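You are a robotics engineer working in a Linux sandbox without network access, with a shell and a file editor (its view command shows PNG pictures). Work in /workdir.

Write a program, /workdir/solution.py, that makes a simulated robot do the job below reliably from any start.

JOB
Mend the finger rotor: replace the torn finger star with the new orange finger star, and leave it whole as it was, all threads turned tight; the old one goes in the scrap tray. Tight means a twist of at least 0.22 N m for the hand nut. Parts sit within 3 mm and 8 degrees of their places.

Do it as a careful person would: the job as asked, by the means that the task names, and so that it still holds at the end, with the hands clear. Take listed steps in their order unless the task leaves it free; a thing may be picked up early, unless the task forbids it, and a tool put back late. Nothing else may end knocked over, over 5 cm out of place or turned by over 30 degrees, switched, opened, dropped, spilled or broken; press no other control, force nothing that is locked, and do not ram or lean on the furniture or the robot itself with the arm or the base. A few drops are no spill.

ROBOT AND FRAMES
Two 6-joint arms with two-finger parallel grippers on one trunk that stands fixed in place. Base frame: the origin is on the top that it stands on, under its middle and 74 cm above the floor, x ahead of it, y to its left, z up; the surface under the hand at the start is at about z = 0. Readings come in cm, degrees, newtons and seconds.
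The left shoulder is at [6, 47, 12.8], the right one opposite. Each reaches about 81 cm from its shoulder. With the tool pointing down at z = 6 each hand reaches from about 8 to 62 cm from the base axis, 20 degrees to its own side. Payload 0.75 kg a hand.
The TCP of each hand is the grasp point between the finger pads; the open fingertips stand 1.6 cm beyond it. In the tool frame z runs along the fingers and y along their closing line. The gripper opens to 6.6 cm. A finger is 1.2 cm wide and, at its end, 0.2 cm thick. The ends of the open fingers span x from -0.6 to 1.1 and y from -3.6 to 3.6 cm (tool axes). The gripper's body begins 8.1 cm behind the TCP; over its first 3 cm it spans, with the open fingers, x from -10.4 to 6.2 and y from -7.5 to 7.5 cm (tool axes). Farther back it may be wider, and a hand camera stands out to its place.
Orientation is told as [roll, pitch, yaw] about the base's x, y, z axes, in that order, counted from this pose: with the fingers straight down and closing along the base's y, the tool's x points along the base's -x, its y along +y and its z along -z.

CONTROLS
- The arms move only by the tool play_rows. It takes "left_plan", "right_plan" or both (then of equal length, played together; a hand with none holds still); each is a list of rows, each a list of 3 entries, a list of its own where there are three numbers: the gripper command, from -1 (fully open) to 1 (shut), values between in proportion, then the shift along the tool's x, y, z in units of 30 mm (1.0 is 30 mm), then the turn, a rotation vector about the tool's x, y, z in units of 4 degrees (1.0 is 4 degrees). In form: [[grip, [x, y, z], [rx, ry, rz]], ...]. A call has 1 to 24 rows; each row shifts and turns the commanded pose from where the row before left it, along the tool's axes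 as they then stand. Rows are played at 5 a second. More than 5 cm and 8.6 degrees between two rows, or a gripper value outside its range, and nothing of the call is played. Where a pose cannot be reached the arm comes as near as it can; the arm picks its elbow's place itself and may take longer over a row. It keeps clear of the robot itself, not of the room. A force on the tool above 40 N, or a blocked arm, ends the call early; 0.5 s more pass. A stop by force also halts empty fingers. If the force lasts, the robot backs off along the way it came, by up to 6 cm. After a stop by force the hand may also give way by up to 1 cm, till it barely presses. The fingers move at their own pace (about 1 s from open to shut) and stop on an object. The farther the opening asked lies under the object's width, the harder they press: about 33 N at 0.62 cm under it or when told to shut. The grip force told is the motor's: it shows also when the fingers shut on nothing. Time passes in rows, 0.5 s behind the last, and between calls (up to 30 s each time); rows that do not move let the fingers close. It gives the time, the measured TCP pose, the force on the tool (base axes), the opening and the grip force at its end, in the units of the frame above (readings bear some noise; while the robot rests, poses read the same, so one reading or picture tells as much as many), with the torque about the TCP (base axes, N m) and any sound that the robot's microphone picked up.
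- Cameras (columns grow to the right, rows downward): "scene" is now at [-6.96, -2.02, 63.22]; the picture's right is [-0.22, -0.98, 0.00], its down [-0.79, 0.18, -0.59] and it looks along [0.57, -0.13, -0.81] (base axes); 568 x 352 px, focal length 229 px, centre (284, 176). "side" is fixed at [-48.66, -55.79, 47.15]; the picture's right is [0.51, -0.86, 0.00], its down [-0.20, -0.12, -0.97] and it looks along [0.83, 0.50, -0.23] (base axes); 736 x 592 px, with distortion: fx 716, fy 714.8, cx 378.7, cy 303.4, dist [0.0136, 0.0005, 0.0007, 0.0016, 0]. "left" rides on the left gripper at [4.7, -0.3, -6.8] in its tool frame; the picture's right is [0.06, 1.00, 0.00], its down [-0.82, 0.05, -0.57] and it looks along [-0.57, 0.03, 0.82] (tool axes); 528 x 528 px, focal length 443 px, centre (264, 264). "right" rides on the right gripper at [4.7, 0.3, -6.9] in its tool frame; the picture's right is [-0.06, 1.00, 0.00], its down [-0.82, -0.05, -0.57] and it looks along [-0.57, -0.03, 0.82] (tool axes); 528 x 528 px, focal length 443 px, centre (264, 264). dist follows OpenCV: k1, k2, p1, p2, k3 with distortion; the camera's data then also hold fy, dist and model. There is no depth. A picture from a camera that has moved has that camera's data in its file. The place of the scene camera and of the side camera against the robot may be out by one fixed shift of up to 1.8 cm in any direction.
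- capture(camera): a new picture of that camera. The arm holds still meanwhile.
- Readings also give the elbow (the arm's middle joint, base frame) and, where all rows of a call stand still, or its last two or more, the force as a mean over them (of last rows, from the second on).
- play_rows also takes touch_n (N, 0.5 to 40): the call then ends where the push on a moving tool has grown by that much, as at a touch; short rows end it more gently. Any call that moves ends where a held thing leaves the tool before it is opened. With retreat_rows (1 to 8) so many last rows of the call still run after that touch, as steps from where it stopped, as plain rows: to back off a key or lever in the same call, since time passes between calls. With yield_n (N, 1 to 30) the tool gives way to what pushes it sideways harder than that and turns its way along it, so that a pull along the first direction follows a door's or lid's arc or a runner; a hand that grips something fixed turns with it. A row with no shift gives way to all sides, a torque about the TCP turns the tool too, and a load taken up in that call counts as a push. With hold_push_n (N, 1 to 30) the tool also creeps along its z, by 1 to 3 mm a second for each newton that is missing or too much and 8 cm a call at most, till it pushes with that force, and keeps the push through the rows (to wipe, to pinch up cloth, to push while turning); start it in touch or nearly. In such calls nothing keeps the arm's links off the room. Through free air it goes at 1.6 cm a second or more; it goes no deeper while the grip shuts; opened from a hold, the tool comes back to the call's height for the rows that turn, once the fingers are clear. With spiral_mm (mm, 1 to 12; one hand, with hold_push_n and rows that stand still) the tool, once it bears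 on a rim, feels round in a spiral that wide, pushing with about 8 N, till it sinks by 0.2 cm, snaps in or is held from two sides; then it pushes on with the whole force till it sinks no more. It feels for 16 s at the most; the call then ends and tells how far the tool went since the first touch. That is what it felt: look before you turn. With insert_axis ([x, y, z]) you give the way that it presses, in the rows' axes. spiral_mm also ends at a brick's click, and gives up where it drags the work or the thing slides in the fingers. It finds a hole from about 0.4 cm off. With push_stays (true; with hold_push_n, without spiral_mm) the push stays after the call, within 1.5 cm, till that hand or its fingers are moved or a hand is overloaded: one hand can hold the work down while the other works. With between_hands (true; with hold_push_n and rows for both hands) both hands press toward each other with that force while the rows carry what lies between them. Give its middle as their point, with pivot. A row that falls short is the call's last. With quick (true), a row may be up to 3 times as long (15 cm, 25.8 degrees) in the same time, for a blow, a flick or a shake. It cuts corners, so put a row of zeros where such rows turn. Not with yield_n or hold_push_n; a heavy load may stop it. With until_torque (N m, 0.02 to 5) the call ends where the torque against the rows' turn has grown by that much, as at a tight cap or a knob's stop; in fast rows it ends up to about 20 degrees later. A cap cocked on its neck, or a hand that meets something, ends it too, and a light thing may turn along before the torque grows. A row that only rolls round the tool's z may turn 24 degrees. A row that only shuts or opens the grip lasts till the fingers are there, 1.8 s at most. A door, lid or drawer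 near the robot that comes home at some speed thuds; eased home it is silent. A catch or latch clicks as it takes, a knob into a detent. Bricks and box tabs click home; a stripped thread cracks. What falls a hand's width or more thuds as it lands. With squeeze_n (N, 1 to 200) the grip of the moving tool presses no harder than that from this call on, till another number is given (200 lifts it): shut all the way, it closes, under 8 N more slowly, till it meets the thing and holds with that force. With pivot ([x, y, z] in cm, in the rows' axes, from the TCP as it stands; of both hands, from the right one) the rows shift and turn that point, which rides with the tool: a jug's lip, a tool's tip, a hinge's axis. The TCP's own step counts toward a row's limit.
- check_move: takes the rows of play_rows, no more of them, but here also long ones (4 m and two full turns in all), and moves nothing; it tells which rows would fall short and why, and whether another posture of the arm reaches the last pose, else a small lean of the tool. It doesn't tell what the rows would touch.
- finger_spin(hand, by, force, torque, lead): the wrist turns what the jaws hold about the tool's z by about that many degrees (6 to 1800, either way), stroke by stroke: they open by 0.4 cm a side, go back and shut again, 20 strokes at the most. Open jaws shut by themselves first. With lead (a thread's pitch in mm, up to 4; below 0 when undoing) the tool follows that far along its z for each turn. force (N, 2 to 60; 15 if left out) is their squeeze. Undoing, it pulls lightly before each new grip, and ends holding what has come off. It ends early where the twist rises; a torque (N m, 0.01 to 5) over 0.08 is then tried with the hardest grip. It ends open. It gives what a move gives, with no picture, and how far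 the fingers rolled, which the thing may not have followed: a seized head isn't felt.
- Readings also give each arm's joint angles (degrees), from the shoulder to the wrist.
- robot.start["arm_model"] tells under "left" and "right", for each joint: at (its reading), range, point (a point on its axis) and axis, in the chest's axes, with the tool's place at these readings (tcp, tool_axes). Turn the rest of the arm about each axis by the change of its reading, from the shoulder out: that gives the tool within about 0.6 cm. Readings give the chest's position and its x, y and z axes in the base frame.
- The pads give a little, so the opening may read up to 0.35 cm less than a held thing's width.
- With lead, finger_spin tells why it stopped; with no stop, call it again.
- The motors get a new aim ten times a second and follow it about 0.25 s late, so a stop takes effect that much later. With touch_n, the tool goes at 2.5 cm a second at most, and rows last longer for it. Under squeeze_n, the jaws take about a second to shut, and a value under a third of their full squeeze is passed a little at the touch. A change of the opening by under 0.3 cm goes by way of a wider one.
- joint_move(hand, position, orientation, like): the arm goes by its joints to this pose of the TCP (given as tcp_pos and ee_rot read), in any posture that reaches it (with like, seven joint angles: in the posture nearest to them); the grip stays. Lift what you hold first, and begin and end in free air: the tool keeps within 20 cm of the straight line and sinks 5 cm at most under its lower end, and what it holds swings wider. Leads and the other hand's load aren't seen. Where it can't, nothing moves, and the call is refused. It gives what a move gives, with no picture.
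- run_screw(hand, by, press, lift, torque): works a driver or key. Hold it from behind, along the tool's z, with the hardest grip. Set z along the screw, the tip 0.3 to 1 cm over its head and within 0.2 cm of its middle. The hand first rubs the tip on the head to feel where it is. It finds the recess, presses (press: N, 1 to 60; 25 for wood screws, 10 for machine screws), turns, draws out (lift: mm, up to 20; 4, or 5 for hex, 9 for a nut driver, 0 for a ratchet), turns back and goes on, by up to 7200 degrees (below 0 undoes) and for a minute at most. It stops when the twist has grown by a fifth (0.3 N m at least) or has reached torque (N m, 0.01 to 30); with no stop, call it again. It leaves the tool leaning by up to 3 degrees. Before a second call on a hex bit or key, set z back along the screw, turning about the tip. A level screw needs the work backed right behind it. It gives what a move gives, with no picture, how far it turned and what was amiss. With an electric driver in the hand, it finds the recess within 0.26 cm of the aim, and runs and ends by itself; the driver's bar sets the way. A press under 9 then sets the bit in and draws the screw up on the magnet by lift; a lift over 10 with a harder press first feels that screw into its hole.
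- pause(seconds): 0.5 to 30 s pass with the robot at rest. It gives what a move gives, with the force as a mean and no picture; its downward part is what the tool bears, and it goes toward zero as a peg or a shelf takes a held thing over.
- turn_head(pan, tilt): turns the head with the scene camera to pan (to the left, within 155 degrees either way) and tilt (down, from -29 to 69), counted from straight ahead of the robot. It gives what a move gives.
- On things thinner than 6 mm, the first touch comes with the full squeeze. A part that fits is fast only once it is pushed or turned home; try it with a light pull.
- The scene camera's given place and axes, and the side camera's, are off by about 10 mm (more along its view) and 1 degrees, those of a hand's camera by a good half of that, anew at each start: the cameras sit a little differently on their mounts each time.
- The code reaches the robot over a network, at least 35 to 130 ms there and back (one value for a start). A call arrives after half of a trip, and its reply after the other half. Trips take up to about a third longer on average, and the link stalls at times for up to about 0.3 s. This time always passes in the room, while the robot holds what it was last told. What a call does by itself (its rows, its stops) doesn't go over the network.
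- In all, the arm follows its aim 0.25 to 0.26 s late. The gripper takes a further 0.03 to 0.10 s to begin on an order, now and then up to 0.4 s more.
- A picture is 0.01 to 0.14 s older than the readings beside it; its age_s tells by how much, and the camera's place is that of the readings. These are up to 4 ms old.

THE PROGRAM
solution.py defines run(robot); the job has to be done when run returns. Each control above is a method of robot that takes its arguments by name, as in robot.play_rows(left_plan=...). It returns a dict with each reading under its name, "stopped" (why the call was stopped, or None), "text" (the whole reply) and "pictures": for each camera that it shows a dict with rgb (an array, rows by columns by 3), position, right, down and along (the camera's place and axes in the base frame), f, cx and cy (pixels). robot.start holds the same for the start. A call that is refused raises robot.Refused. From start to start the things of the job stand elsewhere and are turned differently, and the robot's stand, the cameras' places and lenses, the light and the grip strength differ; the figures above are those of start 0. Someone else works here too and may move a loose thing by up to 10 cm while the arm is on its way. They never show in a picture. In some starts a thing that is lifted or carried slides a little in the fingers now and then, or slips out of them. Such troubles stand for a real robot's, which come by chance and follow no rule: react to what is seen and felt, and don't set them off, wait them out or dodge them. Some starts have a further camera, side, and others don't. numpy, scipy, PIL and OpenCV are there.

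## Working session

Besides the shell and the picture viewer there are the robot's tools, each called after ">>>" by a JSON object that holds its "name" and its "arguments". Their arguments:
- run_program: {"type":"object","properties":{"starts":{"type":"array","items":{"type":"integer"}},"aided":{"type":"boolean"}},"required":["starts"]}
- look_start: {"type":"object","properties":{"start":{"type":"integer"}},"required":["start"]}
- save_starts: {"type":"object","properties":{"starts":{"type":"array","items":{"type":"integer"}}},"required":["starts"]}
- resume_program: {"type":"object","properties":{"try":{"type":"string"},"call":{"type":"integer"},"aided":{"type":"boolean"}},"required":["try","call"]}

Start 0 reads:
time: 0.0
left_tcp_pos: [30.05, 46.98, 35.38]
left_ee_rot: [0.1, 0.3, -0.1]
left_ft_force: [0.0, 0.4, -0.3]
left_ft_torque: [0.02, -0.02, -0.03]
left_width: 6.6
left_grasp_force: 0.1
left_joint angles: [0.1, -17.4, 0.0, 83.5, -0.1, 114.3, -0.1]
left_elbow: [2.7, 47.0, 43.19]
right_tcp_pos: [29.71, -19.39, 35.78]
right_ee_rot: [-0.5, 0.3, 0.1]
right_ft_force: [-0.2, -1.0, -0.3]
right_ft_torque: [0.02, -0.04, 0.0]
right_width: 6.6
right_grasp_force: 0.0
right_joint angles: [49.4, 8.2, 0.0, 53.8, 0.0, 118.7, 49.2]
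right_elbow: [12.6, -39.27, 41.7]
chest position: [-0.0, -0.02, 12.8]
chest axes: [[1.0, -0.0004, 0.0], [0.0004, 1.0, 0.0], [0.0, 0.0, 1.0]]
head pan, tilt: [-12.6, 53.9]
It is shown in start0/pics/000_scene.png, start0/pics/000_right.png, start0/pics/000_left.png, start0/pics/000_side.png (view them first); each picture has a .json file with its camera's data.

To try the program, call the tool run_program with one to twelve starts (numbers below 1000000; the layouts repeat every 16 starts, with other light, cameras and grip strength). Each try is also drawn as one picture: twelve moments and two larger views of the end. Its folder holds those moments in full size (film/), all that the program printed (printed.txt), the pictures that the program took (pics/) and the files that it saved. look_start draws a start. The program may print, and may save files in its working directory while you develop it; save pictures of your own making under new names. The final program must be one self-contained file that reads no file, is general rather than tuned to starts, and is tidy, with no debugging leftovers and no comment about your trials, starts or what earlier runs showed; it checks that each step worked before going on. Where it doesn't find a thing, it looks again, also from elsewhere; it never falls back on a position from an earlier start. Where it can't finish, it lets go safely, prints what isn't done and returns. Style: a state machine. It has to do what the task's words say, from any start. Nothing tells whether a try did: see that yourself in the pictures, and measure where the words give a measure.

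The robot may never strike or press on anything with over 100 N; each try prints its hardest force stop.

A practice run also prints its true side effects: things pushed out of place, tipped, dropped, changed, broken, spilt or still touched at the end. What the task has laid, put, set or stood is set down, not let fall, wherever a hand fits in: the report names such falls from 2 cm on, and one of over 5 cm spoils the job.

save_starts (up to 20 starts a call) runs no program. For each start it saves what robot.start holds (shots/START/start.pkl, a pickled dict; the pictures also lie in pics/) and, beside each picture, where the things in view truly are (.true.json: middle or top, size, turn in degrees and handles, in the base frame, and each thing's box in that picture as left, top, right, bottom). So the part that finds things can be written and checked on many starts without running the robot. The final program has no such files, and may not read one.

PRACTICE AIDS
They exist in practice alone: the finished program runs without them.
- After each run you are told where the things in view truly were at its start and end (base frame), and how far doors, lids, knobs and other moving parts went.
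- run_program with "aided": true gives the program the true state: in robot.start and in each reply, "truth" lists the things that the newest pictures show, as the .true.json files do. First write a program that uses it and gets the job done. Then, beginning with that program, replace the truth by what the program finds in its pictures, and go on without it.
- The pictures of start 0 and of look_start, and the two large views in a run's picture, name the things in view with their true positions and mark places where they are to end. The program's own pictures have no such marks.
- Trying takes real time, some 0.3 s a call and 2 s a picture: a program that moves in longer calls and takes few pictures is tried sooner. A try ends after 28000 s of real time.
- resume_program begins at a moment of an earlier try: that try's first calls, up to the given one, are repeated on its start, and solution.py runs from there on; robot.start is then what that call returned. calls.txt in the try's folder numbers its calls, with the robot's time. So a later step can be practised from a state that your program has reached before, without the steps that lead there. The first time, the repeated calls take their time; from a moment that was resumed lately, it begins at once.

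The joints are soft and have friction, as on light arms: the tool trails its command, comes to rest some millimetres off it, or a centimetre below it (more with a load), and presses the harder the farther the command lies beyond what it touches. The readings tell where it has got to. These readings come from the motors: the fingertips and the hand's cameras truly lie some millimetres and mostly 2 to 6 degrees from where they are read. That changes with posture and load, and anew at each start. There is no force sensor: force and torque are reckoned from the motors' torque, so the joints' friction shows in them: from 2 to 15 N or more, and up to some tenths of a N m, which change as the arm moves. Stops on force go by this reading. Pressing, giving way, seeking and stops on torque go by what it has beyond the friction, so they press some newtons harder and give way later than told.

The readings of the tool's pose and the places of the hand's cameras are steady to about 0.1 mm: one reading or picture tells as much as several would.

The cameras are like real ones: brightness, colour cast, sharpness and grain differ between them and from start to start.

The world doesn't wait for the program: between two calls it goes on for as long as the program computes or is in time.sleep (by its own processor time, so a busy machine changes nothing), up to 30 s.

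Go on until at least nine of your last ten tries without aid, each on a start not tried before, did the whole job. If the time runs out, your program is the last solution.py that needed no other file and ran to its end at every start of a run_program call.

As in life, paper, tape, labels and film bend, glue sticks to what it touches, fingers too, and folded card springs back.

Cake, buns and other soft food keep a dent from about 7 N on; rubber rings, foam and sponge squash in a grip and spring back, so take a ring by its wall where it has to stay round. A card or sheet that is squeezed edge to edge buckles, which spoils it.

```bash
cd /workdir; ls -laR . | head -50; for f in start0/pics/*.json; do echo $f; cat $f; echo; done; nproc; python3 -V
```

```text
.:
total 16
drwxr-xr-x  4 agent agent 4096 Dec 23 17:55 .
drwxr-xr-x 22 root  root  4096 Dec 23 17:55 ..
drwxr-xr-x  2 agent agent 4096 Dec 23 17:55 pics
drwxr-xr-x  3 agent agent 4096 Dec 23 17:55 start0

./pics:
total 8
drwxr-xr-x 2 agent agent 4096 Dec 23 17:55 .
drwxr-xr-x 4 agent agent 4096 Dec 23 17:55 ..

./start0:
total 12
drwxr-xr-x 3 agent agent 4096 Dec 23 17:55 .
drwxr-xr-x 4 agent agent 4096 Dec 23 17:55 ..
drwxr-xr-x 2 agent agent 4096 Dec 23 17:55 pics

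./start0/pics:
total 1572
drwxr-xr-x 2 agent agent   4096 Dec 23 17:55 .
drwxr-xr-x 3 agent agent   4096 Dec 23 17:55 ..
-rw-r--r-- 1 agent agent    192 Jan  1  1970 000_left.json
-rw-r--r-- 1 agent agent 297383 Jan  1  1970 000_left.png
-rw-r--r-- 1 agent agent    198 Jan  1  1970 000_right.json
-rw-r--r-- 1 agent agent 401306 Jan  1  1970 000_right.png
-rw-r--r-- 1 agent agent    196 Jan  1  1970 000_scene.json
-rw-r--r-- 1 agent agent 295670 Jan  1  1970 000_scene.png
-rw-r--r-- 1 agent agent    271 Jan  1  1970 000_side.json
-rw-r--r-- 1 agent agent 583586 Jan  1  1970 000_side.png
start0/pics/000_left.json
{"position": [25.4, 46.63, 42.2], "right": [-0.0586, 0.9983, 0.002], "down": [0.8191, 0.0469, 0.5718], "along": [0.5707, 0.0352, -0.8205], "f": 443.1, "cx": 264.0, "cy": 264.0, "age_s": 0.042}
start0/pics/000_right.json
{"position": [24.99, -18.96, 42.75], "right": [0.0565, 0.9984, -0.0083], "down": [0.8193, -0.0415, 0.5719], "along": [0.5706, -0.0392, -0.8203], "f": 443.1, "cx": 264.0, "cy": 264.0, "age_s": 0.037}
start0/pics/000_scene.json
{"position": [-6.96, -2.02, 63.22], "right": [-0.2187, -0.9758, 0.0], "down": [-0.7887, 0.1768, -0.5888], "along": [0.5745, -0.1288, -0.8083], "f": 229.2, "cx": 284.0, "cy": 176.0, "age_s": 0.041}
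start0/pics/000_side.json
{"position": [-48.66, -55.79, 47.15], "right": [0.5136, -0.858, 0.0], "down": [-0.2005, -0.12, -0.9723], "along": [0.8343, 0.4994, -0.2337], "f": 716.0, "cx": 378.7, "cy": 303.4, "fy": 714.8, "dist": [0.0136, 0.0005, 0.0007, 0.0016, 0], "model": "radial", "age_s": 0.029}
2
Python 3.13.15
```

View /workdir/start0/pics/000_scene.png

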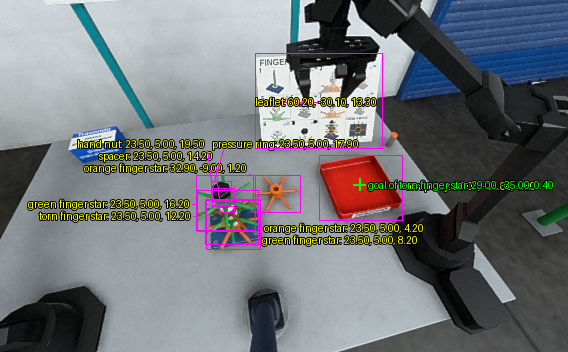

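View /workdir/start0/pics/000_right.png

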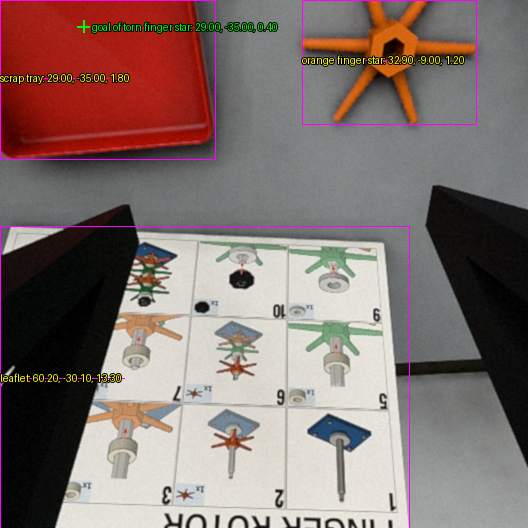

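View /workdir/start0/pics/000_left.png

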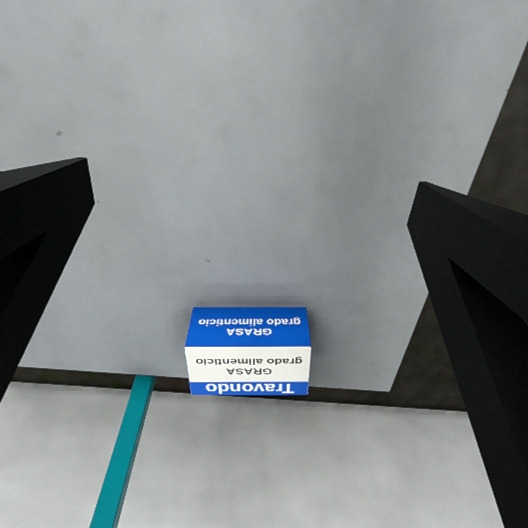

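View /workdir/start0/pics/000_side.png

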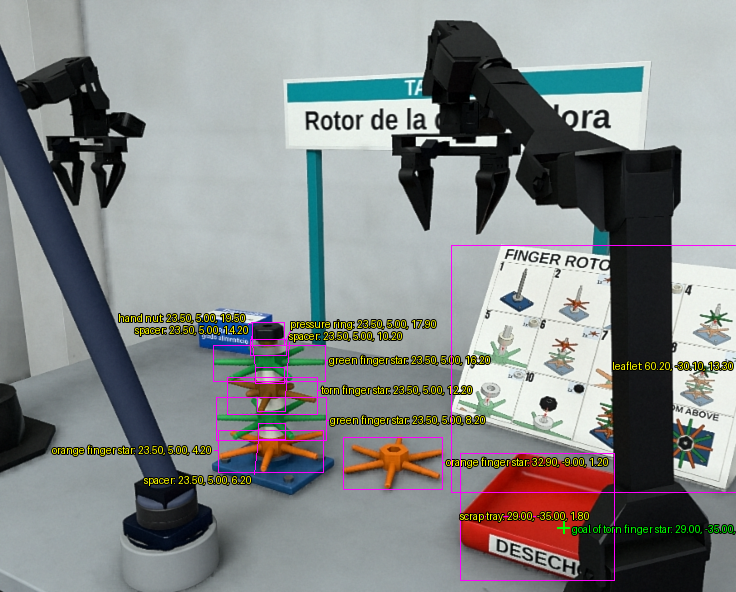

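>>> {"name": "save_starts", "arguments": {"starts": [0,1,2,3,4,5,6,7,8,9,10,11,12,13,14,15]}}

```text
shots/0: start.pkl, pics/000_scene.true.json, pics/000_right.true.json, pics/000_left.true.json, pics/000_side.true.json
shots/1: start.pkl, pics/000_scene.true.json, pics/000_right.true.json, pics/000_left.true.json, pics/000_side.true.json
shots/2: start.pkl, pics/000_scene.true.json, pics/000_right.true.json, pics/000_left.true.json, pics/000_side.true.json
shots/3: start.pkl, pics/000_scene.true.json, pics/000_right.true.json, pics/000_left.true.json, pics/000_side.true.json
shots/4: start.pkl, pics/000_scene.true.json, pics/000_right.true.json, pics/000_left.true.json, pics/000_side.true.json
shots/5: start.pkl, pics/000_scene.true.json, pics/000_right.true.json, pics/000_left.true.json, pics/000_side.true.json
shots/6: start.pkl, pics/000_scene.true.json, pics/000_right.true.json, pics/000_left.true.json, pics/000_side.true.json
shots/7: start.pkl, pics/000_scene.true.json, pics/000_right.true.json, pics/000_left.true.json, pics/000_side.true.json
shots/8: start.pkl, pics/000_scene.true.json, pics/000_right.true.json, pics/000_left.true.json, pics/000_side.true.json
shots/9: start.pkl, pics/000_scene.true.json, pics/000_right.true.json, pics/000_left.true.json, pics/000_side.true.json
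shots/10: start.pkl, pics/000_scene.true.json, pics/000_right.true.json, pics/000_left.true.json, pics/000_side.true.json
shots/11: start.pkl, pics/000_scene.true.json, pics/000_right.true.json, pics/000_left.true.json, pics/000_side.true.json
shots/12: start.pkl, pics/000_scene.true.json, pics/000_right.true.json, pics/000_left.true.json, pics/000_side.true.json
shots/13: start.pkl, pics/000_scene.true.json, pics/000_right.true.json, pics/000_left.true.json, pics/000_side.true.json
shots/14: start.pkl, pics/000_scene.true.json, pics/000_right.true.json, pics/000_left.true.json, pics/000_side.true.json
shots/15: start.pkl, pics/000_scene.true.json, pics/000_right.true.json, pics/000_left.true.json, pics/000_side.true.json
```

```bash
cd /workdir; ls shots/0 shots/0/pics; cat shots/0/pics/000_side.true.json; echo; python3 -c "
import pickle
d=pickle.load(open('shots/0/start.pkl','rb'))
for k,v in d.items():
    if k=='pictures':
        for c,p in v.items(): print(c,{a:(b if a!='rgb' else b.shape) for a,b in p.items()})
    else: print(k,':',v)
"; pip list 2>/dev/null; free -g
```

```text
shots/0:
pics
start.pkl

shots/0/pics:
000_left.json
000_left.png
000_left.true.json
000_right.json
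000_right.png
000_right.true.json
000_scene.json
000_scene.png
000_scene.true.json
000_side.json
000_side.png
000_side.true.json
{"time_s": 0.0, "things": [{"name": "orange finger star", "centre": [23.5, 5.0, 4.2], "size": [15.0, 13.4, 2.4], "yaw": -90.0, "tilt": 0, "foot_top_z": [3.0, 5.4], "box": [218, 430, 323, 472]}, {"name": "spacer", "centre": [23.5, 5.0, 6.2], "size": [3.8, 3.8, 1.6], "yaw": -90.0, "tilt": 0, "foot_top_z": [5.4, 7.0], "box": [258, 423, 285, 439]}, {"name": "green finger star", "centre": [23.5, 5.0, 8.2], "size": [13.4, 15.0, 2.4], "yaw": -90.0, "tilt": 0, "foot_top_z": [7.0, 9.4], "box": [216, 397, 326, 440]}, {"name": "spacer", "centre": [23.5, 5.0, 10.2], "size": [3.8, 3.8, 1.6], "yaw": -90.0, "tilt": 0, "foot_top_z": [9.4, 11.0], "box": [257, 397, 285, 411]}, {"name": "orange finger star", "centre": [32.9, -9.0, 1.2], "size": [15.0, 13.4, 2.4], "yaw": -157.0, "tilt": 0, "foot_top_z": [0.0, 2.4], "box": [343, 437, 442, 489]}, {"name": "spacer", "centre": [23.5, 5.0, 14.2], "size": [3.8, 3.8, 1.6], "yaw": -90.0, "tilt": 0, "foot_top_z": [13.4, 15.0], "box": [255, 367, 284, 383]}, {"name": "green finger star", "centre": [23.5, 5.0, 16.2], "size": [13.4, 15.0, 2.4], "yaw": -90.0, "tilt": 0, "foot_top_z": [15.0, 17.4], "box": [213, 345, 325, 381]}, {"name": "pressure ring", "centre": [23.5, 5.0, 17.9], "size": [4.8, 4.8, 1.0], "yaw": -90.0, "tilt": 0, "foot_top_z": [17.4, 18.4], "box": [250, 339, 286, 355]}, {"name": "hand nut", "centre": [23.5, 5.0, 19.5], "size": [4.2, 4.2, 2.3], "yaw": -90.0, "tilt": 0, "foot_top_z": [18.4, 20.7], "box": [252, 322, 284, 345]}, {"name": "torn finger star", "centre": [23.5, 5.0, 12.2], "size": [15.0, 13.4, 2.4], "yaw": -90.0, "tilt": 0, "foot_top_z": [11.0, 13.4], "box": [227, 377, 317, 414]}, {"name": "rotor scrap",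 "top": [29.0, -35.0, 0.4], "size": [18.8, 18.8], "yaw": -90.0}, {"name": "scrap tray", "centre": [29.0, -35.0, 1.8], "size": [20.0, 20.0, 3.5], "yaw": -90.0, "tilt": 0, "foot_top_z": [0.0, 3.5], "box": [460, 453, 614, 580]}, {"name": "leaflet", "centre": [60.2, -30.1, 13.3], "size": [42.0, 19.3, 26.5], "yaw": -98.0, "tilt": 0, "foot_top_z": [0.0, 26.5], "box": [451, 245, 761, 492]}]}
stopped : None
text : time: 0.0
left_tcp_pos: [30.05, 46.98, 35.38]
left_ee_rot: [0.1, 0.3, -0.1]
left_ft_force: [0.0, 0.4, -0.3]
left_ft_torque: [0.02, -0.02, -0.03]
left_width: 6.6
left_grasp_force: 0.1
left_joint angles: [0.1, -17.4, 0.0, 83.5, -0.1, 114.3, -0.1]
left_elbow: [2.7, 47.0, 43.19]
right_tcp_pos: [29.71, -19.39, 35.78]
right_ee_rot: [-0.5, 0.3, 0.1]
right_ft_force: [-0.2, -1.0, -0.3]
right_ft_torque: [0.02, -0.04, 0.0]
right_width: 6.6
right_grasp_force: 0.0
right_joint angles: [49.4, 8.2, 0.0, 53.8, 0.0, 118.7, 49.2]
right_elbow: [12.6, -39.27, 41.7]
chest position: [-0.0, -0.02, 12.8]
chest axes: [[1.0, -0.0004, 0.0], [0.0004, 1.0, 0.0], [0.0, 0.0, 1.0]]
head pan, tilt: [-12.6, 53.9]
time : 0.0
left_tcp_pos : [30.05, 46.98, 35.38]
left_ee_rot : [0.1, 0.3, -0.1]
left_ft_force : [0.0, 0.4, -0.3]
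left_ft_torque : [0.02, -0.02, -0.03]
left_width : 6.6
left_grasp_force : 0.1
left_joint angles : [0.1, -17.4, 0.0, 83.5, -0.1, 114.3, -0.1]
left_elbow : [2.7, 47.0, 43.19]
right_tcp_pos : [29.71, -19.39, 35.78]
right_ee_rot : [-0.5, 0.3, 0.1]
right_ft_force : [-0.2, -1.0, -0.3]
right_ft_torque : [0.02, -0.04, 0.0]
right_width : 6.6
right_grasp_force : 0.0
right_joint angles : [49.4, 8.2, 0.0, 53.8, 0.0, 118.7, 49.2]
right_elbow : [12.6, -39.27, 41.7]
chest position : [-0.0, -0.02, 12.8]
chest axes : [[1.0, -0.0004, 0.0], [0.0004, 1.0, 0.0], [0.0, 0.0, 1.0]]
head pan, tilt : [-12.6, 53.9]
scene {'position': array([-6.96, -2.02, 63.22]), 'right': array([-0.2187, -0.9758,  0.    ]), 'down': array([-0.7887,  0.1768, -0.5888]), 'along': array([ 0.5745, -0.1288, -0.8083]), 'f': 229.2, 'cx': 284.0, 'cy': 176.0, 'age_s': 0.041, 'rgb': (352, 568, 3)}
right {'position': array([ 24.99, -18.96,  42.75]), 'right': array([ 0.0565,  0.9984, -0.0083]), 'down': array([ 0.8193, -0.0415,  0.5719]), 'along': array([ 0.5706, -0.0392, -0.8203]), 'f': 443.1, 'cx': 264.0, 'cy': 264.0, 'age_s': 0.037, 'rgb': (528, 528, 3)}
left {'position': array([25.4 , 46.63, 42.2 ]), 'right': array([-0.0586,  0.9983,  0.002 ]), 'down': array([0.8191, 0.0469, 0.5718]), 'along': array([ 0.5707,  0.0352, -0.8205]), 'f': 443.1, 'cx': 264.0, 'cy': 264.0, 'age_s': 0.042, 'rgb': (528, 528, 3)}
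side {'position': array([-48.66, -55.79,  47.15]), 'right': array([ 0.5136, -0.858 ,  0.    ]), 'down': array([-0.2005, -0.12  , -0.9723]), 'along': array([ 0.8343,  0.4994, -0.2337]), 'f': 716.0, 'cx': 378.7, 'cy': 303.4, 'fy': 714.8, 'dist': array([0.0136, 0.0005, 0.0007, 0.0016, 0.    ]), 'model': 'radial', 'age_s': 0.029, 'rgb': (592, 736, 3)}
arm_model : {'left': {'at': [0.11, -17.37, 0.0, 83.45, -0.1, 114.28, -0.1], 'range': [[-175.0, 175.0], [-104.0, 70.0], [0.0, 0.0], [2.0, 178.0], [-175.0, 175.0], [-105.0, 126.0], [-175.0, 175.0]], 'point': [[6.0, 47.0, -4.8], [6.0, 47.0, 0.0], [6.0, 47.0, 0.0], [2.73, 47.01, 30.41], [21.01, 46.97, 38.52], [30.15, 46.95, 42.57], [30.09, 46.97, 32.1]], 'axis': [[0.0, 0.0, -1.0], [0.002, 1.0, 0.0], [0.0, 0.0, 0.0], [0.002, 1.0, 0.0], [-0.9142, 0.0018, -0.4054], [0.0013, 1.0, 0.0015], [0.0065, -0.0015, 1.0]], 'slides': [False, False, False, False, False, False, False], 'tcp': [30.03, 46.98, 22.6], 'tool_axes': [[-1.0, 0.0022, 0.0057], [0.0022, 1.0, 0.0015], [-0.0057, 0.0015, -1.0]]}, 'right': {'at': [49.38, 8.15, 0.0, 53.76, -0.03, 118.7, 49.21], 'range': [[-175.0, 175.0], [-104.0, 70.0], [0.0, 0.0], [2.0, 178.0], [-175.0, 175.0], [-105.0, 126.0], [-175.0, 175.0]], 'point': [[6.0, -47.0, -4.8], [6.0, -47.0, 0.0], [6.0, -47.0, 0.0], [12.61, -39.3, 28.86], [24.1, -25.9, 38.27], [29.84, -19.21, 42.98], [29.77, -19.29, 32.5]], 'axis': [[0.0, 0.0, 1.0], [-0.7591, 0.651, 0.0], [0.0, 0.0, 0.0], [-0.7591, 0.651, 0.0], [0.5744, 0.6697, 0.4707], [-0.7589, 0.6512, -0.0005], [-0.0066, -0.0085, -0.9999]], 'slides': [False, False, False, False, False, False, False], 'tcp': [29.71, -19.37, 23.0], 'tool_axes': [[-1.0, -0.0019, 0.0059], [-0.0019, 1.0, -0.0085], [-0.0058, -0.0085, -0.9999]]}}
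               total        used        free      shared  buff/cache   available
Mem:               3           0           3           0           0           3
Swap:              0           0           0
```

```bash
cd /workdir; python3 -c "
import json,glob,pickle
for s in range(16):
    things={}
    for f in glob.glob(f'shots/{s}/pics/*.true.json'):
        for t in json.load(open(f))['things']:
            things[(t['name'],tuple(t.get('centre',t.get('top'))))]=t
    d=pickle.load(open(f'shots/{s}/start.pkl','rb'))
    print('== start',s,list(d['pictures']),d['left_tcp_pos'],d['right_tcp_pos'],d['head pan, tilt'],d['pictures']['scene']['position'],d['pictures']['scene']['f'],d['pictures']['right']['f'], d['arm_model']['right']['point'][1],d['chest position'])
    for k in sorted(things,key=lambda k:(k[1][0],k[1][2])):
        t=things[k]; print('   ',k,t['size'],t['yaw'])
"; python3 -c "import cv2,scipy,numpy;print(cv2.__version__,scipy.__version__,numpy.__version__)"; python3 -c "import matplotlib"
```

```text
== start 0 ['scene', 'right', 'left', 'side'] [30.05, 46.98, 35.38] [29.71, -19.39, 35.78] [-12.6, 53.9] [-6.96 -2.02 63.22] 229.2 443.1 [6.0, -47.0, 0.0] [-0.0, -0.02, 12.8]
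    ('orange finger star', (23.5, 5.0, 4.2)) [15.0, 13.4, 2.4] -90.0
    ('spacer', (23.5, 5.0, 6.2)) [3.8, 3.8, 1.6] -90.0
    ('green finger star', (23.5, 5.0, 8.2)) [13.4, 15.0, 2.4] -90.0
    ('spacer', (23.5, 5.0, 10.2)) [3.8, 3.8, 1.6] -90.0
    ('torn finger star', (23.5, 5.0, 12.2)) [15.0, 13.4, 2.4] -90.0
    ('spacer', (23.5, 5.0, 14.2)) [3.8, 3.8, 1.6] -90.0
    ('green finger star', (23.5, 5.0, 16.2)) [13.4, 15.0, 2.4] -90.0
    ('pressure ring', (23.5, 5.0, 17.9)) [4.8, 4.8, 1.0] -90.0
    ('hand nut', (23.5, 5.0, 19.5)) [4.2, 4.2, 2.3] -90.0
    ('rotor scrap', (29.0, -35.0, 0.4)) [18.8, 18.8] -90.0
    ('scrap tray', (29.0, -35.0, 1.8)) [20.0, 20.0, 3.5] -90.0
    ('orange finger star', (32.9, -9.0, 1.2)) [15.0, 13.4, 2.4] -157.0
    ('leaflet', (60.2, -30.1, 13.3)) [42.0, 19.3, 26.5] -98.0
== start 1 ['scene', 'right', 'left', 'side'] [30.1, 46.97, 35.49] [25.25, -14.3, 35.79] [-9.1, 58.1] [-7.49 -1.36 62.57] 290.6 443.1 [6.0, -47.0, 0.0] [0.0, 0.02, 12.78]
    ('orange finger star', (22.6, -9.3, 1.2)) [15.0, 13.4, 2.4] 58.0
    ('orange finger star', (23.5, 5.0, 4.2)) [15.0, 13.4, 2.4] -90.0
    ('spacer', (23.5, 5.0, 6.2)) [3.8, 3.8, 1.6] -90.0
    ('green finger star', (23.5, 5.0, 8.2)) [13.4, 15.0, 2.4] -90.0
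    ('spacer', (23.5, 5.0, 10.2)) [3.8, 3.8, 1.6] -90.0
    ('torn finger star', (23.5, 5.0, 12.2)) [15.0, 13.4, 2.4] -90.0
    ('spacer', (23.5, 5.0, 14.2)) [3.8, 3.8, 1.6] -90.0
    ('green finger star', (23.5, 5.0, 16.2)) [13.4, 15.0, 2.4] -90.0
    ('pressure ring', (23.5, 5.0, 17.9)) [4.8, 4.8, 1.0] -90.0
    ('hand nut', (23.5, 5.0, 19.5)) [4.2, 4.2, 2.3] -90.0
    ('rotor scrap', (29.0, -35.0, 0.4)) [18.8, 18.8] -90.0
    ('scrap tray', (29.0, -35.0, 1.8)) [20.0, 20.0, 3.5] -90.0
    ('leaflet', (55.2, -23.3, 13.3)) [42.0, 19.3, 26.5] -78.0
== start 2 ['scene', 'right', 'left', 'side'] [30.12, 47.0, 35.71] [30.08, -18.85, 35.76] [-28.6, 57.2] [-8.3  -4.2  62.71] 239.5 443.1 [6.0, -47.0, 0.0] [0.01, -0.0, 12.8]
    ('orange finger star', (23.0, -13.6, 1.2)) [15.0, 13.4, 2.4] 165.0
    ('orange finger star', (23.5, 5.0, 4.2)) [15.0, 13.4, 2.4] -90.0
    ('spacer', (23.5, 5.0, 6.2)) [3.8, 3.8, 1.6] -90.0
    ('green finger star', (23.5, 5.0, 8.2)) [13.4, 15.0, 2.4] -90.0
    ('spacer', (23.5, 5.0, 10.2)) [3.8, 3.8, 1.6] -90.0
    ('torn finger star', (23.5, 5.0, 12.2)) [15.0, 13.4, 2.4] -90.0
    ('spacer', (23.5, 5.0, 14.2)) [3.8, 3.8, 1.6] -90.0
    ('green finger star', (23.5, 5.0, 16.2)) [13.4, 15.0, 2.4] -90.0
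    ('pressure ring', (23.5, 5.0, 17.9)) [4.8, 4.8, 1.0] -90.0
    ('hand nut', (23.5, 5.0, 19.5)) [4.2, 4.2, 2.3] -90.0
    ('rotor scrap', (29.0, -35.0, 0.4)) [18.8, 18.8] -90.0
    ('scrap tray', (29.0, -35.0, 1.8)) [20.0, 20.0, 3.5] -90.0
    ('leaflet', (52.8, -22.4, 13.3)) [42.0, 19.3, 26.5] -89.0
== start 3 ['scene', 'right', 'left', 'side'] [30.06, 47.02, 35.68] [30.36, -28.89, 35.82] [-35.9, 55.4] [-8.68 -5.31 62.98] 266.4 443.1 [6.0, -47.0, 0.0] [0.01, 0.01, 12.8]
    ('orange finger star', (23.5, 0.0, 4.2)) [15.0, 13.4, 2.4] -90.0
    ('spacer', (23.5, 0.0, 6.2)) [3.8, 3.8, 1.6] -90.0
    ('green finger star', (23.5, 0.0, 8.2)) [13.4, 15.0, 2.4] -90.0
    ('spacer', (23.5, 0.0, 10.2)) [3.8, 3.8, 1.6] -90.0
    ('torn finger star', (23.5, 0.0, 12.2)) [15.0, 13.4, 2.4] -90.0
    ('spacer', (23.5, 0.0, 14.2)) [3.8, 3.8, 1.6] -90.0
    ('green finger star', (23.5, 0.0, 16.2)) [13.4, 15.0, 2.4] -90.0
    ('pressure ring', (23.5, 0.0, 17.9)) [4.8, 4.8, 1.0] -90.0
    ('hand nut', (23.5, 0.0, 19.5)) [4.2, 4.2, 2.3] -90.0
    ('rotor scrap', (29.0, -40.0, 0.4)) [18.8, 18.8] -90.0
    ('scrap tray', (29.0, -40.0, 1.8)) [20.0, 20.0, 3.5] -90.0
    ('orange finger star', (35.0, -6.8, 1.2)) [15.0, 13.4, 2.4] 69.0
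    ('leaflet', (63.1, -33.2, 13.3)) [42.0, 19.3, 26.5] -89.0
== start 4 ['scene', 'right', 'left', 'side'] [30.07, 46.98, 35.53] [25.15, -14.54, 35.74] [-7.9, 62.6] [-8.2  -1.08 61.92] 285.4 443.1 [6.0, -47.0, 0.0] [-0.02, -0.0, 12.81]
    ('orange finger star', (15.7, -12.2, 1.2)) [15.0, 13.4, 2.4] 160.0
    ('orange finger star', (23.5, 5.0, 4.2)) [15.0, 13.4, 2.4] -90.0
    ('spacer', (23.5, 5.0, 6.2)) [3.8, 3.8, 1.6] -90.0
    ('green finger star', (23.5, 5.0, 8.2)) [13.4, 15.0, 2.4] -90.0
    ('spacer', (23.5, 5.0, 10.2)) [3.8, 3.8, 1.6] -90.0
    ('torn finger star', (23.5, 5.0, 12.2)) [15.0, 13.4, 2.4] -90.0
    ('spacer', (23.5, 5.0, 14.2)) [3.8, 3.8, 1.6] -90.0
    ('green finger star', (23.5, 5.0, 16.2)) [13.4, 15.0, 2.4] -90.0
    ('pressure ring', (23.5, 5.0, 17.9)) [4.8, 4.8, 1.0] -90.0
    ('hand nut', (23.5, 5.0, 19.5)) [4.2, 4.2, 2.3] -90.0
    ('rotor scrap', (29.0, -35.0, 0.4)) [18.8, 18.8] -90.0
    ('scrap tray', (29.0, -35.0, 1.8)) [20.0, 20.0, 3.5] -90.0
    ('leaflet', (54.9, -21.0, 13.3)) [42.0, 19.3, 26.5] -101.0
== start 5 ['scene', 'right', 'left', 'side'] [30.1, 47.03, 35.36] [30.1, -18.71, 35.8] [-9.7, 52.9] [-6.72 -1.59 63.39] 271.7 443.1 [6.0, -47.0, 0.0] [0.02, 0.01, 12.79]
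    ('orange finger star', (20.9, -10.4, 1.2)) [15.0, 13.4, 2.4] 76.0
    ('orange finger star', (23.5, 5.0, 4.2)) [15.0, 13.4, 2.4] -90.0
    ('spacer', (23.5, 5.0, 6.2)) [3.8, 3.8, 1.6] -90.0
    ('green finger star', (23.5, 5.0, 8.2)) [13.4, 15.0, 2.4] -90.0
    ('spacer', (23.5, 5.0, 10.2)) [3.8, 3.8, 1.6] -90.0
    ('torn finger star', (23.5, 5.0, 12.2)) [15.0, 13.4, 2.4] -90.0
    ('spacer', (23.5, 5.0, 14.2)) [3.8, 3.8, 1.6] -90.0
    ('green finger star', (23.5, 5.0, 16.2)) [13.4, 15.0, 2.4] -90.0
    ('pressure ring', (23.5, 5.0, 17.9)) [4.8, 4.8, 1.0] -90.0
    ('hand nut', (23.5, 5.0, 19.5)) [4.2, 4.2, 2.3] -90.0
    ('rotor scrap', (29.0, -35.0, 0.4)) [18.8, 18.8] -90.0
    ('scrap tray', (29.0, -35.0, 1.8)) [20.0, 20.0, 3.5] -90.0
    ('leaflet', (56.8, -22.7, 13.3)) [42.0, 19.3, 26.5] -75.0
== start 6 ['scene', 'right', 'left', 'side'] [30.08, 46.97, 35.59] [28.55, -21.06, 35.81] [-1.5, 64.2] [-8.4  -0.19 61.71] 224.5 443.1 [6.0, -47.0, 0.0] [-0.01, 0.0, 12.79]
    ('orange finger star', (23.5, 5.0, 4.2)) [15.0, 13.4, 2.4] -90.0
    ('spacer', (23.5, 5.0, 6.2)) [3.8, 3.8, 1.6] -90.0
    ('green finger star', (23.5, 5.0, 8.2)) [13.4, 15.0, 2.4] -90.0
    ('spacer', (23.5, 5.0, 10.2)) [3.8, 3.8, 1.6] -90.0
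    ('torn finger star', (23.5, 5.0, 12.2)) [15.0, 13.4, 2.4] -90.0
    ('spacer', (23.5, 5.0, 14.2)) [3.8, 3.8, 1.6] -90.0
    ('green finger star', (23.5, 5.0, 16.2)) [13.4, 15.0, 2.4] -90.0
    ('pressure ring', (23.5, 5.0, 17.9)) [4.8, 4.8, 1.0] -90.0
    ('hand nut', (23.5, 5.0, 19.5)) [4.2, 4.2, 2.3] -90.0
    ('rotor scrap', (29.0, -35.0, 0.4)) [18.8, 18.8] -90.0
    ('scrap tray', (29.0, -35.0, 1.8)) [20.0, 20.0, 3.5] -90.0
    ('orange finger star', (36.5, -12.2, 1.2)) [15.0, 13.4, 2.4] -130.0
    ('leaflet', (59.0, -10.8, 13.3)) [42.0, 19.3, 26.5] -90.0
== start 7 ['scene', 'right', 'left', 'side'] [30.08, 47.02, 35.55] [30.56, -18.01, 35.76] [-16.7, 53.4] [-7.05 -2.69 63.31] 223.3 443.1 [6.0, -47.0, 0.0] [-0.02, -0.01, 12.81]
    ('orange finger star', (23.5, 5.0, 4.2)) [15.0, 13.4, 2.4] -90.0
    ('spacer', (23.5, 5.0, 6.2)) [3.8, 3.8, 1.6] -90.0
    ('green finger star', (23.5, 5.0, 8.2)) [13.4, 15.0, 2.4] -90.0
    ('spacer', (23.5, 5.0, 10.2)) [3.8, 3.8, 1.6] -90.0
    ('torn finger star', (23.5, 5.0, 12.2)) [15.0, 13.4, 2.4] -90.0
    ('spacer', (23.5, 5.0, 14.2)) [3.8, 3.8, 1.6] -90.0
    ('green finger star', (23.5, 5.0, 16.2)) [13.4, 15.0, 2.4] -90.0
    ('pressure ring', (23.5, 5.0, 17.9)) [4.8, 4.8, 1.0] -90.0
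    ('hand nut', (23.5, 5.0, 19.5)) [4.2, 4.2, 2.3] -90.0
    ('rotor scrap', (29.0, -35.0, 0.4)) [18.8, 18.8] -90.0
    ('scrap tray', (29.0, -35.0, 1.8)) [20.0, 20.0, 3.5] -90.0
    ('orange finger star', (30.8, -8.8, 1.2)) [15.0, 13.4, 2.4] -40.0
    ('leaflet', (54.6, -28.9, 13.3)) [42.0, 19.3, 26.5] -90.0
== start 8 ['scene', 'right', 'left', 'side'] [30.04, 46.99, 35.42] [28.02, -21.71, 35.82] [-7.0, 53.1] [-6.68 -1.14 63.36] 254.7 443.1 [6.0, -47.0, 0.0] [0.02, -0.0, 12.8]
    ('orange finger star', (23.2, -10.4, 1.2)) [15.0, 13.4, 2.4] 147.0
    ('orange finger star', (23.5, 5.0, 4.2)) [15.0, 13.4, 2.4] -90.0
    ('spacer', (23.5, 5.0, 6.2)) [3.8, 3.8, 1.6] -90.0
    ('green finger star', (23.5, 5.0, 8.2)) [13.4, 15.0, 2.4] -90.0
    ('spacer', (23.5, 5.0, 10.2)) [3.8, 3.8, 1.6] -90.0
    ('torn finger star', (23.5, 5.0, 12.2)) [15.0, 13.4, 2.4] -90.0
    ('spacer', (23.5, 5.0, 14.2)) [3.8, 3.8, 1.6] -90.0
    ('green finger star', (23.5, 5.0, 16.2)) [13.4, 15.0, 2.4] -90.0
    ('pressure ring', (23.5, 5.0, 17.9)) [4.8, 4.8, 1.0] -90.0
    ('hand nut', (23.5, 5.0, 19.5)) [4.2, 4.2, 2.3] -90.0
    ('rotor scrap', (29.0, -35.0, 0.4)) [18.8, 18.8] -90.0
    ('scrap tray', (29.0, -35.0, 1.8)) [20.0, 20.0, 3.5] -90.0
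    ('leaflet', (54.3, -13.7, 13.3)) [42.0, 19.3, 26.5] -88.0
== start 9 ['scene', 'right', 'left', 'side'] [30.09, 46.99, 35.62] [29.52, -19.6, 35.79] [-24.0, 54.1] [-7.56 -3.75 63.2 ] 220.6 443.1 [6.0, -47.0, 0.0] [-0.01, -0.01, 12.8]
    ('orange finger star', (23.5, 5.0, 4.2)) [15.0, 13.4, 2.4] -90.0
    ('spacer', (23.5, 5.0, 6.2)) [3.8, 3.8, 1.6] -90.0
    ('green finger star', (23.5, 5.0, 8.2)) [13.4, 15.0, 2.4] -90.0
    ('spacer', (23.5, 5.0, 10.2)) [3.8, 3.8, 1.6] -90.0
    ('torn finger star', (23.5, 5.0, 12.2)) [15.0, 13.4, 2.4] -90.0
    ('spacer', (23.5, 5.0, 14.2)) [3.8, 3.8, 1.6] -90.0
    ('green finger star', (23.5, 5.0, 16.2)) [13.4, 15.0, 2.4] -90.0
    ('pressure ring', (23.5, 5.0, 17.9)) [4.8, 4.8, 1.0] -90.0
    ('hand nut', (23.5, 5.0, 19.5)) [4.2, 4.2, 2.3] -90.0
    ('rotor scrap', (29.0, -35.0, 0.4)) [18.8, 18.8] -90.0
    ('scrap tray', (29.0, -35.0, 1.8)) [20.0, 20.0, 3.5] -90.0
    ('orange finger star', (33.5, -6.4, 1.2)) [15.0, 13.4, 2.4] -112.0
    ('leaflet', (57.3, -23.0, 13.3)) [42.0, 19.3, 26.5] -94.0
== start 10 ['scene', 'right', 'left', 'side'] [30.1, 47.03, 35.26] [30.12, -18.76, 35.77] [-21.7, 55.6] [-7.63 -3.32 62.96] 281.1 443.1 [6.0, -47.0, 0.0] [-0.01, -0.0, 12.8]
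    ('orange finger star', (23.5, 5.0, 4.2)) [15.0, 13.4, 2.4] -90.0
    ('spacer', (23.5, 5.0, 6.2)) [3.8, 3.8, 1.6] -90.0
    ('green finger star', (23.5, 5.0, 8.2)) [13.4, 15.0, 2.4] -90.0
    ('spacer', (23.5, 5.0, 10.2)) [3.8, 3.8, 1.6] -90.0
    ('torn finger star', (23.5, 5.0, 12.2)) [15.0, 13.4, 2.4] -90.0
    ('spacer', (23.5, 5.0, 14.2)) [3.8, 3.8, 1.6] -90.0
    ('green finger star', (23.5, 5.0, 16.2)) [13.4, 15.0, 2.4] -90.0
    ('pressure ring', (23.5, 5.0, 17.9)) [4.8, 4.8, 1.0] -90.0
    ('hand nut', (23.5, 5.0, 19.5)) [4.2, 4.2, 2.3] -90.0
    ('rotor scrap', (29.0, -35.0, 0.4)) [18.8, 18.8] -90.0
    ('scrap tray', (29.0, -35.0, 1.8)) [20.0, 20.0, 3.5] -90.0
    ('orange finger star', (37.2, 1.2, 1.2)) [15.0, 13.4, 2.4] -134.0
    ('leaflet', (61.0, -30.5, 13.3)) [42.0, 19.3, 26.5] -88.0
== start 11 ['scene', 'right', 'left', 'side'] [30.08, 47.0, 35.47] [28.2, -21.46, 35.83] [-23.7, 68.8] [-9.78 -2.73 61.13] 219.2 443.1 [6.0, -47.0, 0.0] [-0.0, -0.0, 12.8]
    ('orange finger star', (23.5, 5.0, 4.2)) [15.0, 13.4, 2.4] -90.0
    ('spacer', (23.5, 5.0, 6.2)) [3.8, 3.8, 1.6] -90.0
    ('green finger star', (23.5, 5.0, 8.2)) [13.4, 15.0, 2.4] -90.0
    ('spacer', (23.5, 5.0, 10.2)) [3.8, 3.8, 1.6] -90.0
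    ('torn finger star', (23.5, 5.0, 12.2)) [15.0, 13.4, 2.4] -90.0
    ('spacer', (23.5, 5.0, 14.2)) [3.8, 3.8, 1.6] -90.0
    ('green finger star', (23.5, 5.0, 16.2)) [13.4, 15.0, 2.4] -90.0
    ('pressure ring', (23.5, 5.0, 17.9)) [4.8, 4.8, 1.0] -90.0
    ('hand nut', (23.5, 5.0, 19.5)) [4.2, 4.2, 2.3] -90.0
    ('rotor scrap', (29.0, -35.0, 0.4)) [18.8, 18.8] -90.0
    ('scrap tray', (29.0, -35.0, 1.8)) [20.0, 20.0, 3.5] -90.0
    ('orange finger star', (34.2, -14.0, 1.2)) [15.0, 13.4, 2.4] -166.0
    ('leaflet', (60.6, -20.6, 13.3)) [42.0, 19.3, 26.5] -97.0
== start 12 ['scene', 'right', 'left', 'side'] [30.09, 46.99, 35.44] [29.55, -19.47, 35.78] [-21.2, 52.7] [-7.2  -3.42 63.42] 232.7 443.1 [6.0, -47.0, 0.0] [0.0, -0.01, 12.8]
    ('orange finger star', (23.5, 5.0, 4.2)) [15.0, 13.4, 2.4] -90.0
    ('spacer', (23.5, 5.0, 6.2)) [3.8, 3.8, 1.6] -90.0
    ('green finger star', (23.5, 5.0, 8.2)) [13.4, 15.0, 2.4] -90.0
    ('spacer', (23.5, 5.0, 10.2)) [3.8, 3.8, 1.6] -90.0
    ('torn finger star', (23.5, 5.0, 12.2)) [15.0, 13.4, 2.4] -90.0
    ('spacer', (23.5, 5.0, 14.2)) [3.8, 3.8, 1.6] -90.0
    ('green finger star', (23.5, 5.0, 16.2)) [13.4, 15.0, 2.4] -90.0
    ('pressure ring', (23.5, 5.0, 17.9)) [4.8, 4.8, 1.0] -90.0
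    ('hand nut', (23.5, 5.0, 19.5)) [4.2, 4.2, 2.3] -90.0
    ('rotor scrap', (29.0, -35.0, 0.4)) [18.8, 18.8] -90.0
    ('scrap tray', (29.0, -35.0, 1.8)) [20.0, 20.0, 3.5] -90.0
    ('orange finger star', (35.6, -7.5, 1.2)) [15.0, 13.4, 2.4] -180.0
    ('leaflet', (55.1, -22.3, 13.3)) [42.0, 19.3, 26.5] -91.0
== start 13 ['scene', 'right', 'left', 'side'] [30.06, 47.0, 35.61] [25.3, -14.22, 35.72] [-3.8, 62.9] [-8.18 -0.51 61.88] 280.9 443.1 [6.0, -47.0, 0.0] [-0.01, -0.0, 12.8]
    ('orange finger star', (23.5, 5.0, 4.2)) [15.0, 13.4, 2.4] -90.0
    ('spacer', (23.5, 5.0, 6.2)) [3.8, 3.8, 1.6] -90.0
    ('green finger star', (23.5, 5.0, 8.2)) [13.4, 15.0, 2.4] -90.0
    ('spacer', (23.5, 5.0, 10.2)) [3.8, 3.8, 1.6] -90.0
    ('torn finger star', (23.5, 5.0, 12.2)) [15.0, 13.4, 2.4] -90.0
    ('spacer', (23.5, 5.0, 14.2)) [3.8, 3.8, 1.6] -90.0
    ('green finger star', (23.5, 5.0, 16.2)) [13.4, 15.0, 2.4] -90.0
    ('pressure ring', (23.5, 5.0, 17.9)) [4.8, 4.8, 1.0] -90.0
    ('hand nut', (23.5, 5.0, 19.5)) [4.2, 4.2, 2.3] -90.0
    ('rotor scrap', (29.0, -35.0, 0.4)) [18.8, 18.8] -90.0
    ('scrap tray', (29.0, -35.0, 1.8)) [20.0, 20.0, 3.5] -90.0
    ('orange finger star', (31.7, -14.7, 1.2)) [15.0, 13.4, 2.4] 14.0
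== start 14 ['scene', 'right', 'left', 'side'] [30.09, 46.96, 35.52] [29.19, -20.05, 35.84] [-27.3, 56.0] [-8.05 -4.1  62.89] 239.3 443.1 [6.0, -47.0, 0.0] [0.0, -0.03, 12.83]
    ('orange finger star', (16.6, -13.3, 1.2)) [15.0, 13.4, 2.4] -79.0
    ('orange finger star', (23.5, 5.0, 4.2)) [15.0, 13.4, 2.4] -90.0
    ('spacer', (23.5, 5.0, 6.2)) [3.8, 3.8, 1.6] -90.0
    ('green finger star', (23.5, 5.0, 8.2)) [13.4, 15.0, 2.4] -90.0
    ('spacer', (23.5, 5.0, 10.2)) [3.8, 3.8, 1.6] -90.0
    ('torn finger star', (23.5, 5.0, 12.2)) [15.0, 13.4, 2.4] -90.0
    ('spacer', (23.5, 5.0, 14.2)) [3.8, 3.8, 1.6] -90.0
    ('green finger star', (23.5, 5.0, 16.2)) [13.4, 15.0, 2.4] -90.0
    ('pressure ring', (23.5, 5.0, 17.9)) [4.8, 4.8, 1.0] -90.0
    ('hand nut', (23.5, 5.0, 19.5)) [4.2, 4.2, 2.3] -90.0
    ('rotor scrap', (29.0, -35.0, 0.4)) [18.8, 18.8] -90.0
    ('scrap tray', (29.0, -35.0, 1.8)) [20.0, 20.0, 3.5] -90.0
    ('leaflet', (56.1, -29.3, 13.3)) [42.0, 19.3, 26.5] -82.0
== start 15 ['scene', 'right', 'left', 'side'] [30.05, 47.04, 35.41] [30.48, -18.16, 35.77] [-31.9, 52.5] [-7.96 -5.01 63.45] 216.4 443.1 [6.0, -47.0, 0.0] [0.01, 0.01, 12.8]
    ('orange finger star', (23.5, 5.0, 4.2)) [15.0, 13.4, 2.4] -90.0
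    ('spacer', (23.5, 5.0, 6.2)) [3.8, 3.8, 1.6] -90.0
    ('green finger star', (23.5, 5.0, 8.2)) [13.4, 15.0, 2.4] -90.0
    ('spacer', (23.5, 5.0, 10.2)) [3.8, 3.8, 1.6] -90.0
    ('torn finger star', (23.5, 5.0, 12.2)) [15.0, 13.4, 2.4] -90.0
    ('spacer', (23.5, 5.0, 14.2)) [3.8, 3.8, 1.6] -90.0
    ('green finger star', (23.5, 5.0, 16.2)) [13.4, 15.0, 2.4] -90.0
    ('pressure ring', (23.5, 5.0, 17.9)) [4.8, 4.8, 1.0] -90.0
    ('hand nut', (23.5, 5.0, 19.5)) [4.2, 4.2, 2.3] -90.0
    ('rotor scrap', (29.0, -35.0, 0.4)) [18.8, 18.8] -90.0
    ('scrap tray', (29.0, -35.0, 1.8)) [20.0, 20.0, 3.5] -90.0
    ('orange finger star', (35.9, -2.5, 1.2)) [15.0, 13.4, 2.4] 131.0
    ('leaflet', (59.1, -14.4, 13.3)) [42.0, 19.3, 26.5] -93.0
4.12.0 1.16.1 2.3.5Traceback (most recent call last):
  File "<string>", line 1, in <module>
    import matplotlib
ModuleNotFoundError: No module named 'matplotlib'
```

```bash
cd /workdir; mkdir -p v; python3 -c "
from PIL import Image
ims=[Image.open(f'shots/{s}/pics/000_scene.png') for s in range(16)]
print([i.size for i in ims])
W,H=568,352
for h in range(2):
    M=Image.new('RGB',(W*2+60,H*4+100))
    for k,i in enumerate(ims[h*8:h*8+8]): M.paste(i,((k%2)*(W+30),(k//2)*(H+25)))
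    M.save(f'v/scenes{h}.png')
i=Image.open('shots/0/pics/000_side.png').crop((190,290,470,510)).resize((1120,880),Image.LANCZOS); i.save('v/side0.png')
"
```

```text
[(568, 352), (568, 352), (568, 352), (568, 352), (568, 352), (568, 352), (568, 352), (568, 352), (568, 352), (568, 352), (568, 352), (568, 352), (568, 352), (568, 352), (568, 352), (568, 352)]
```

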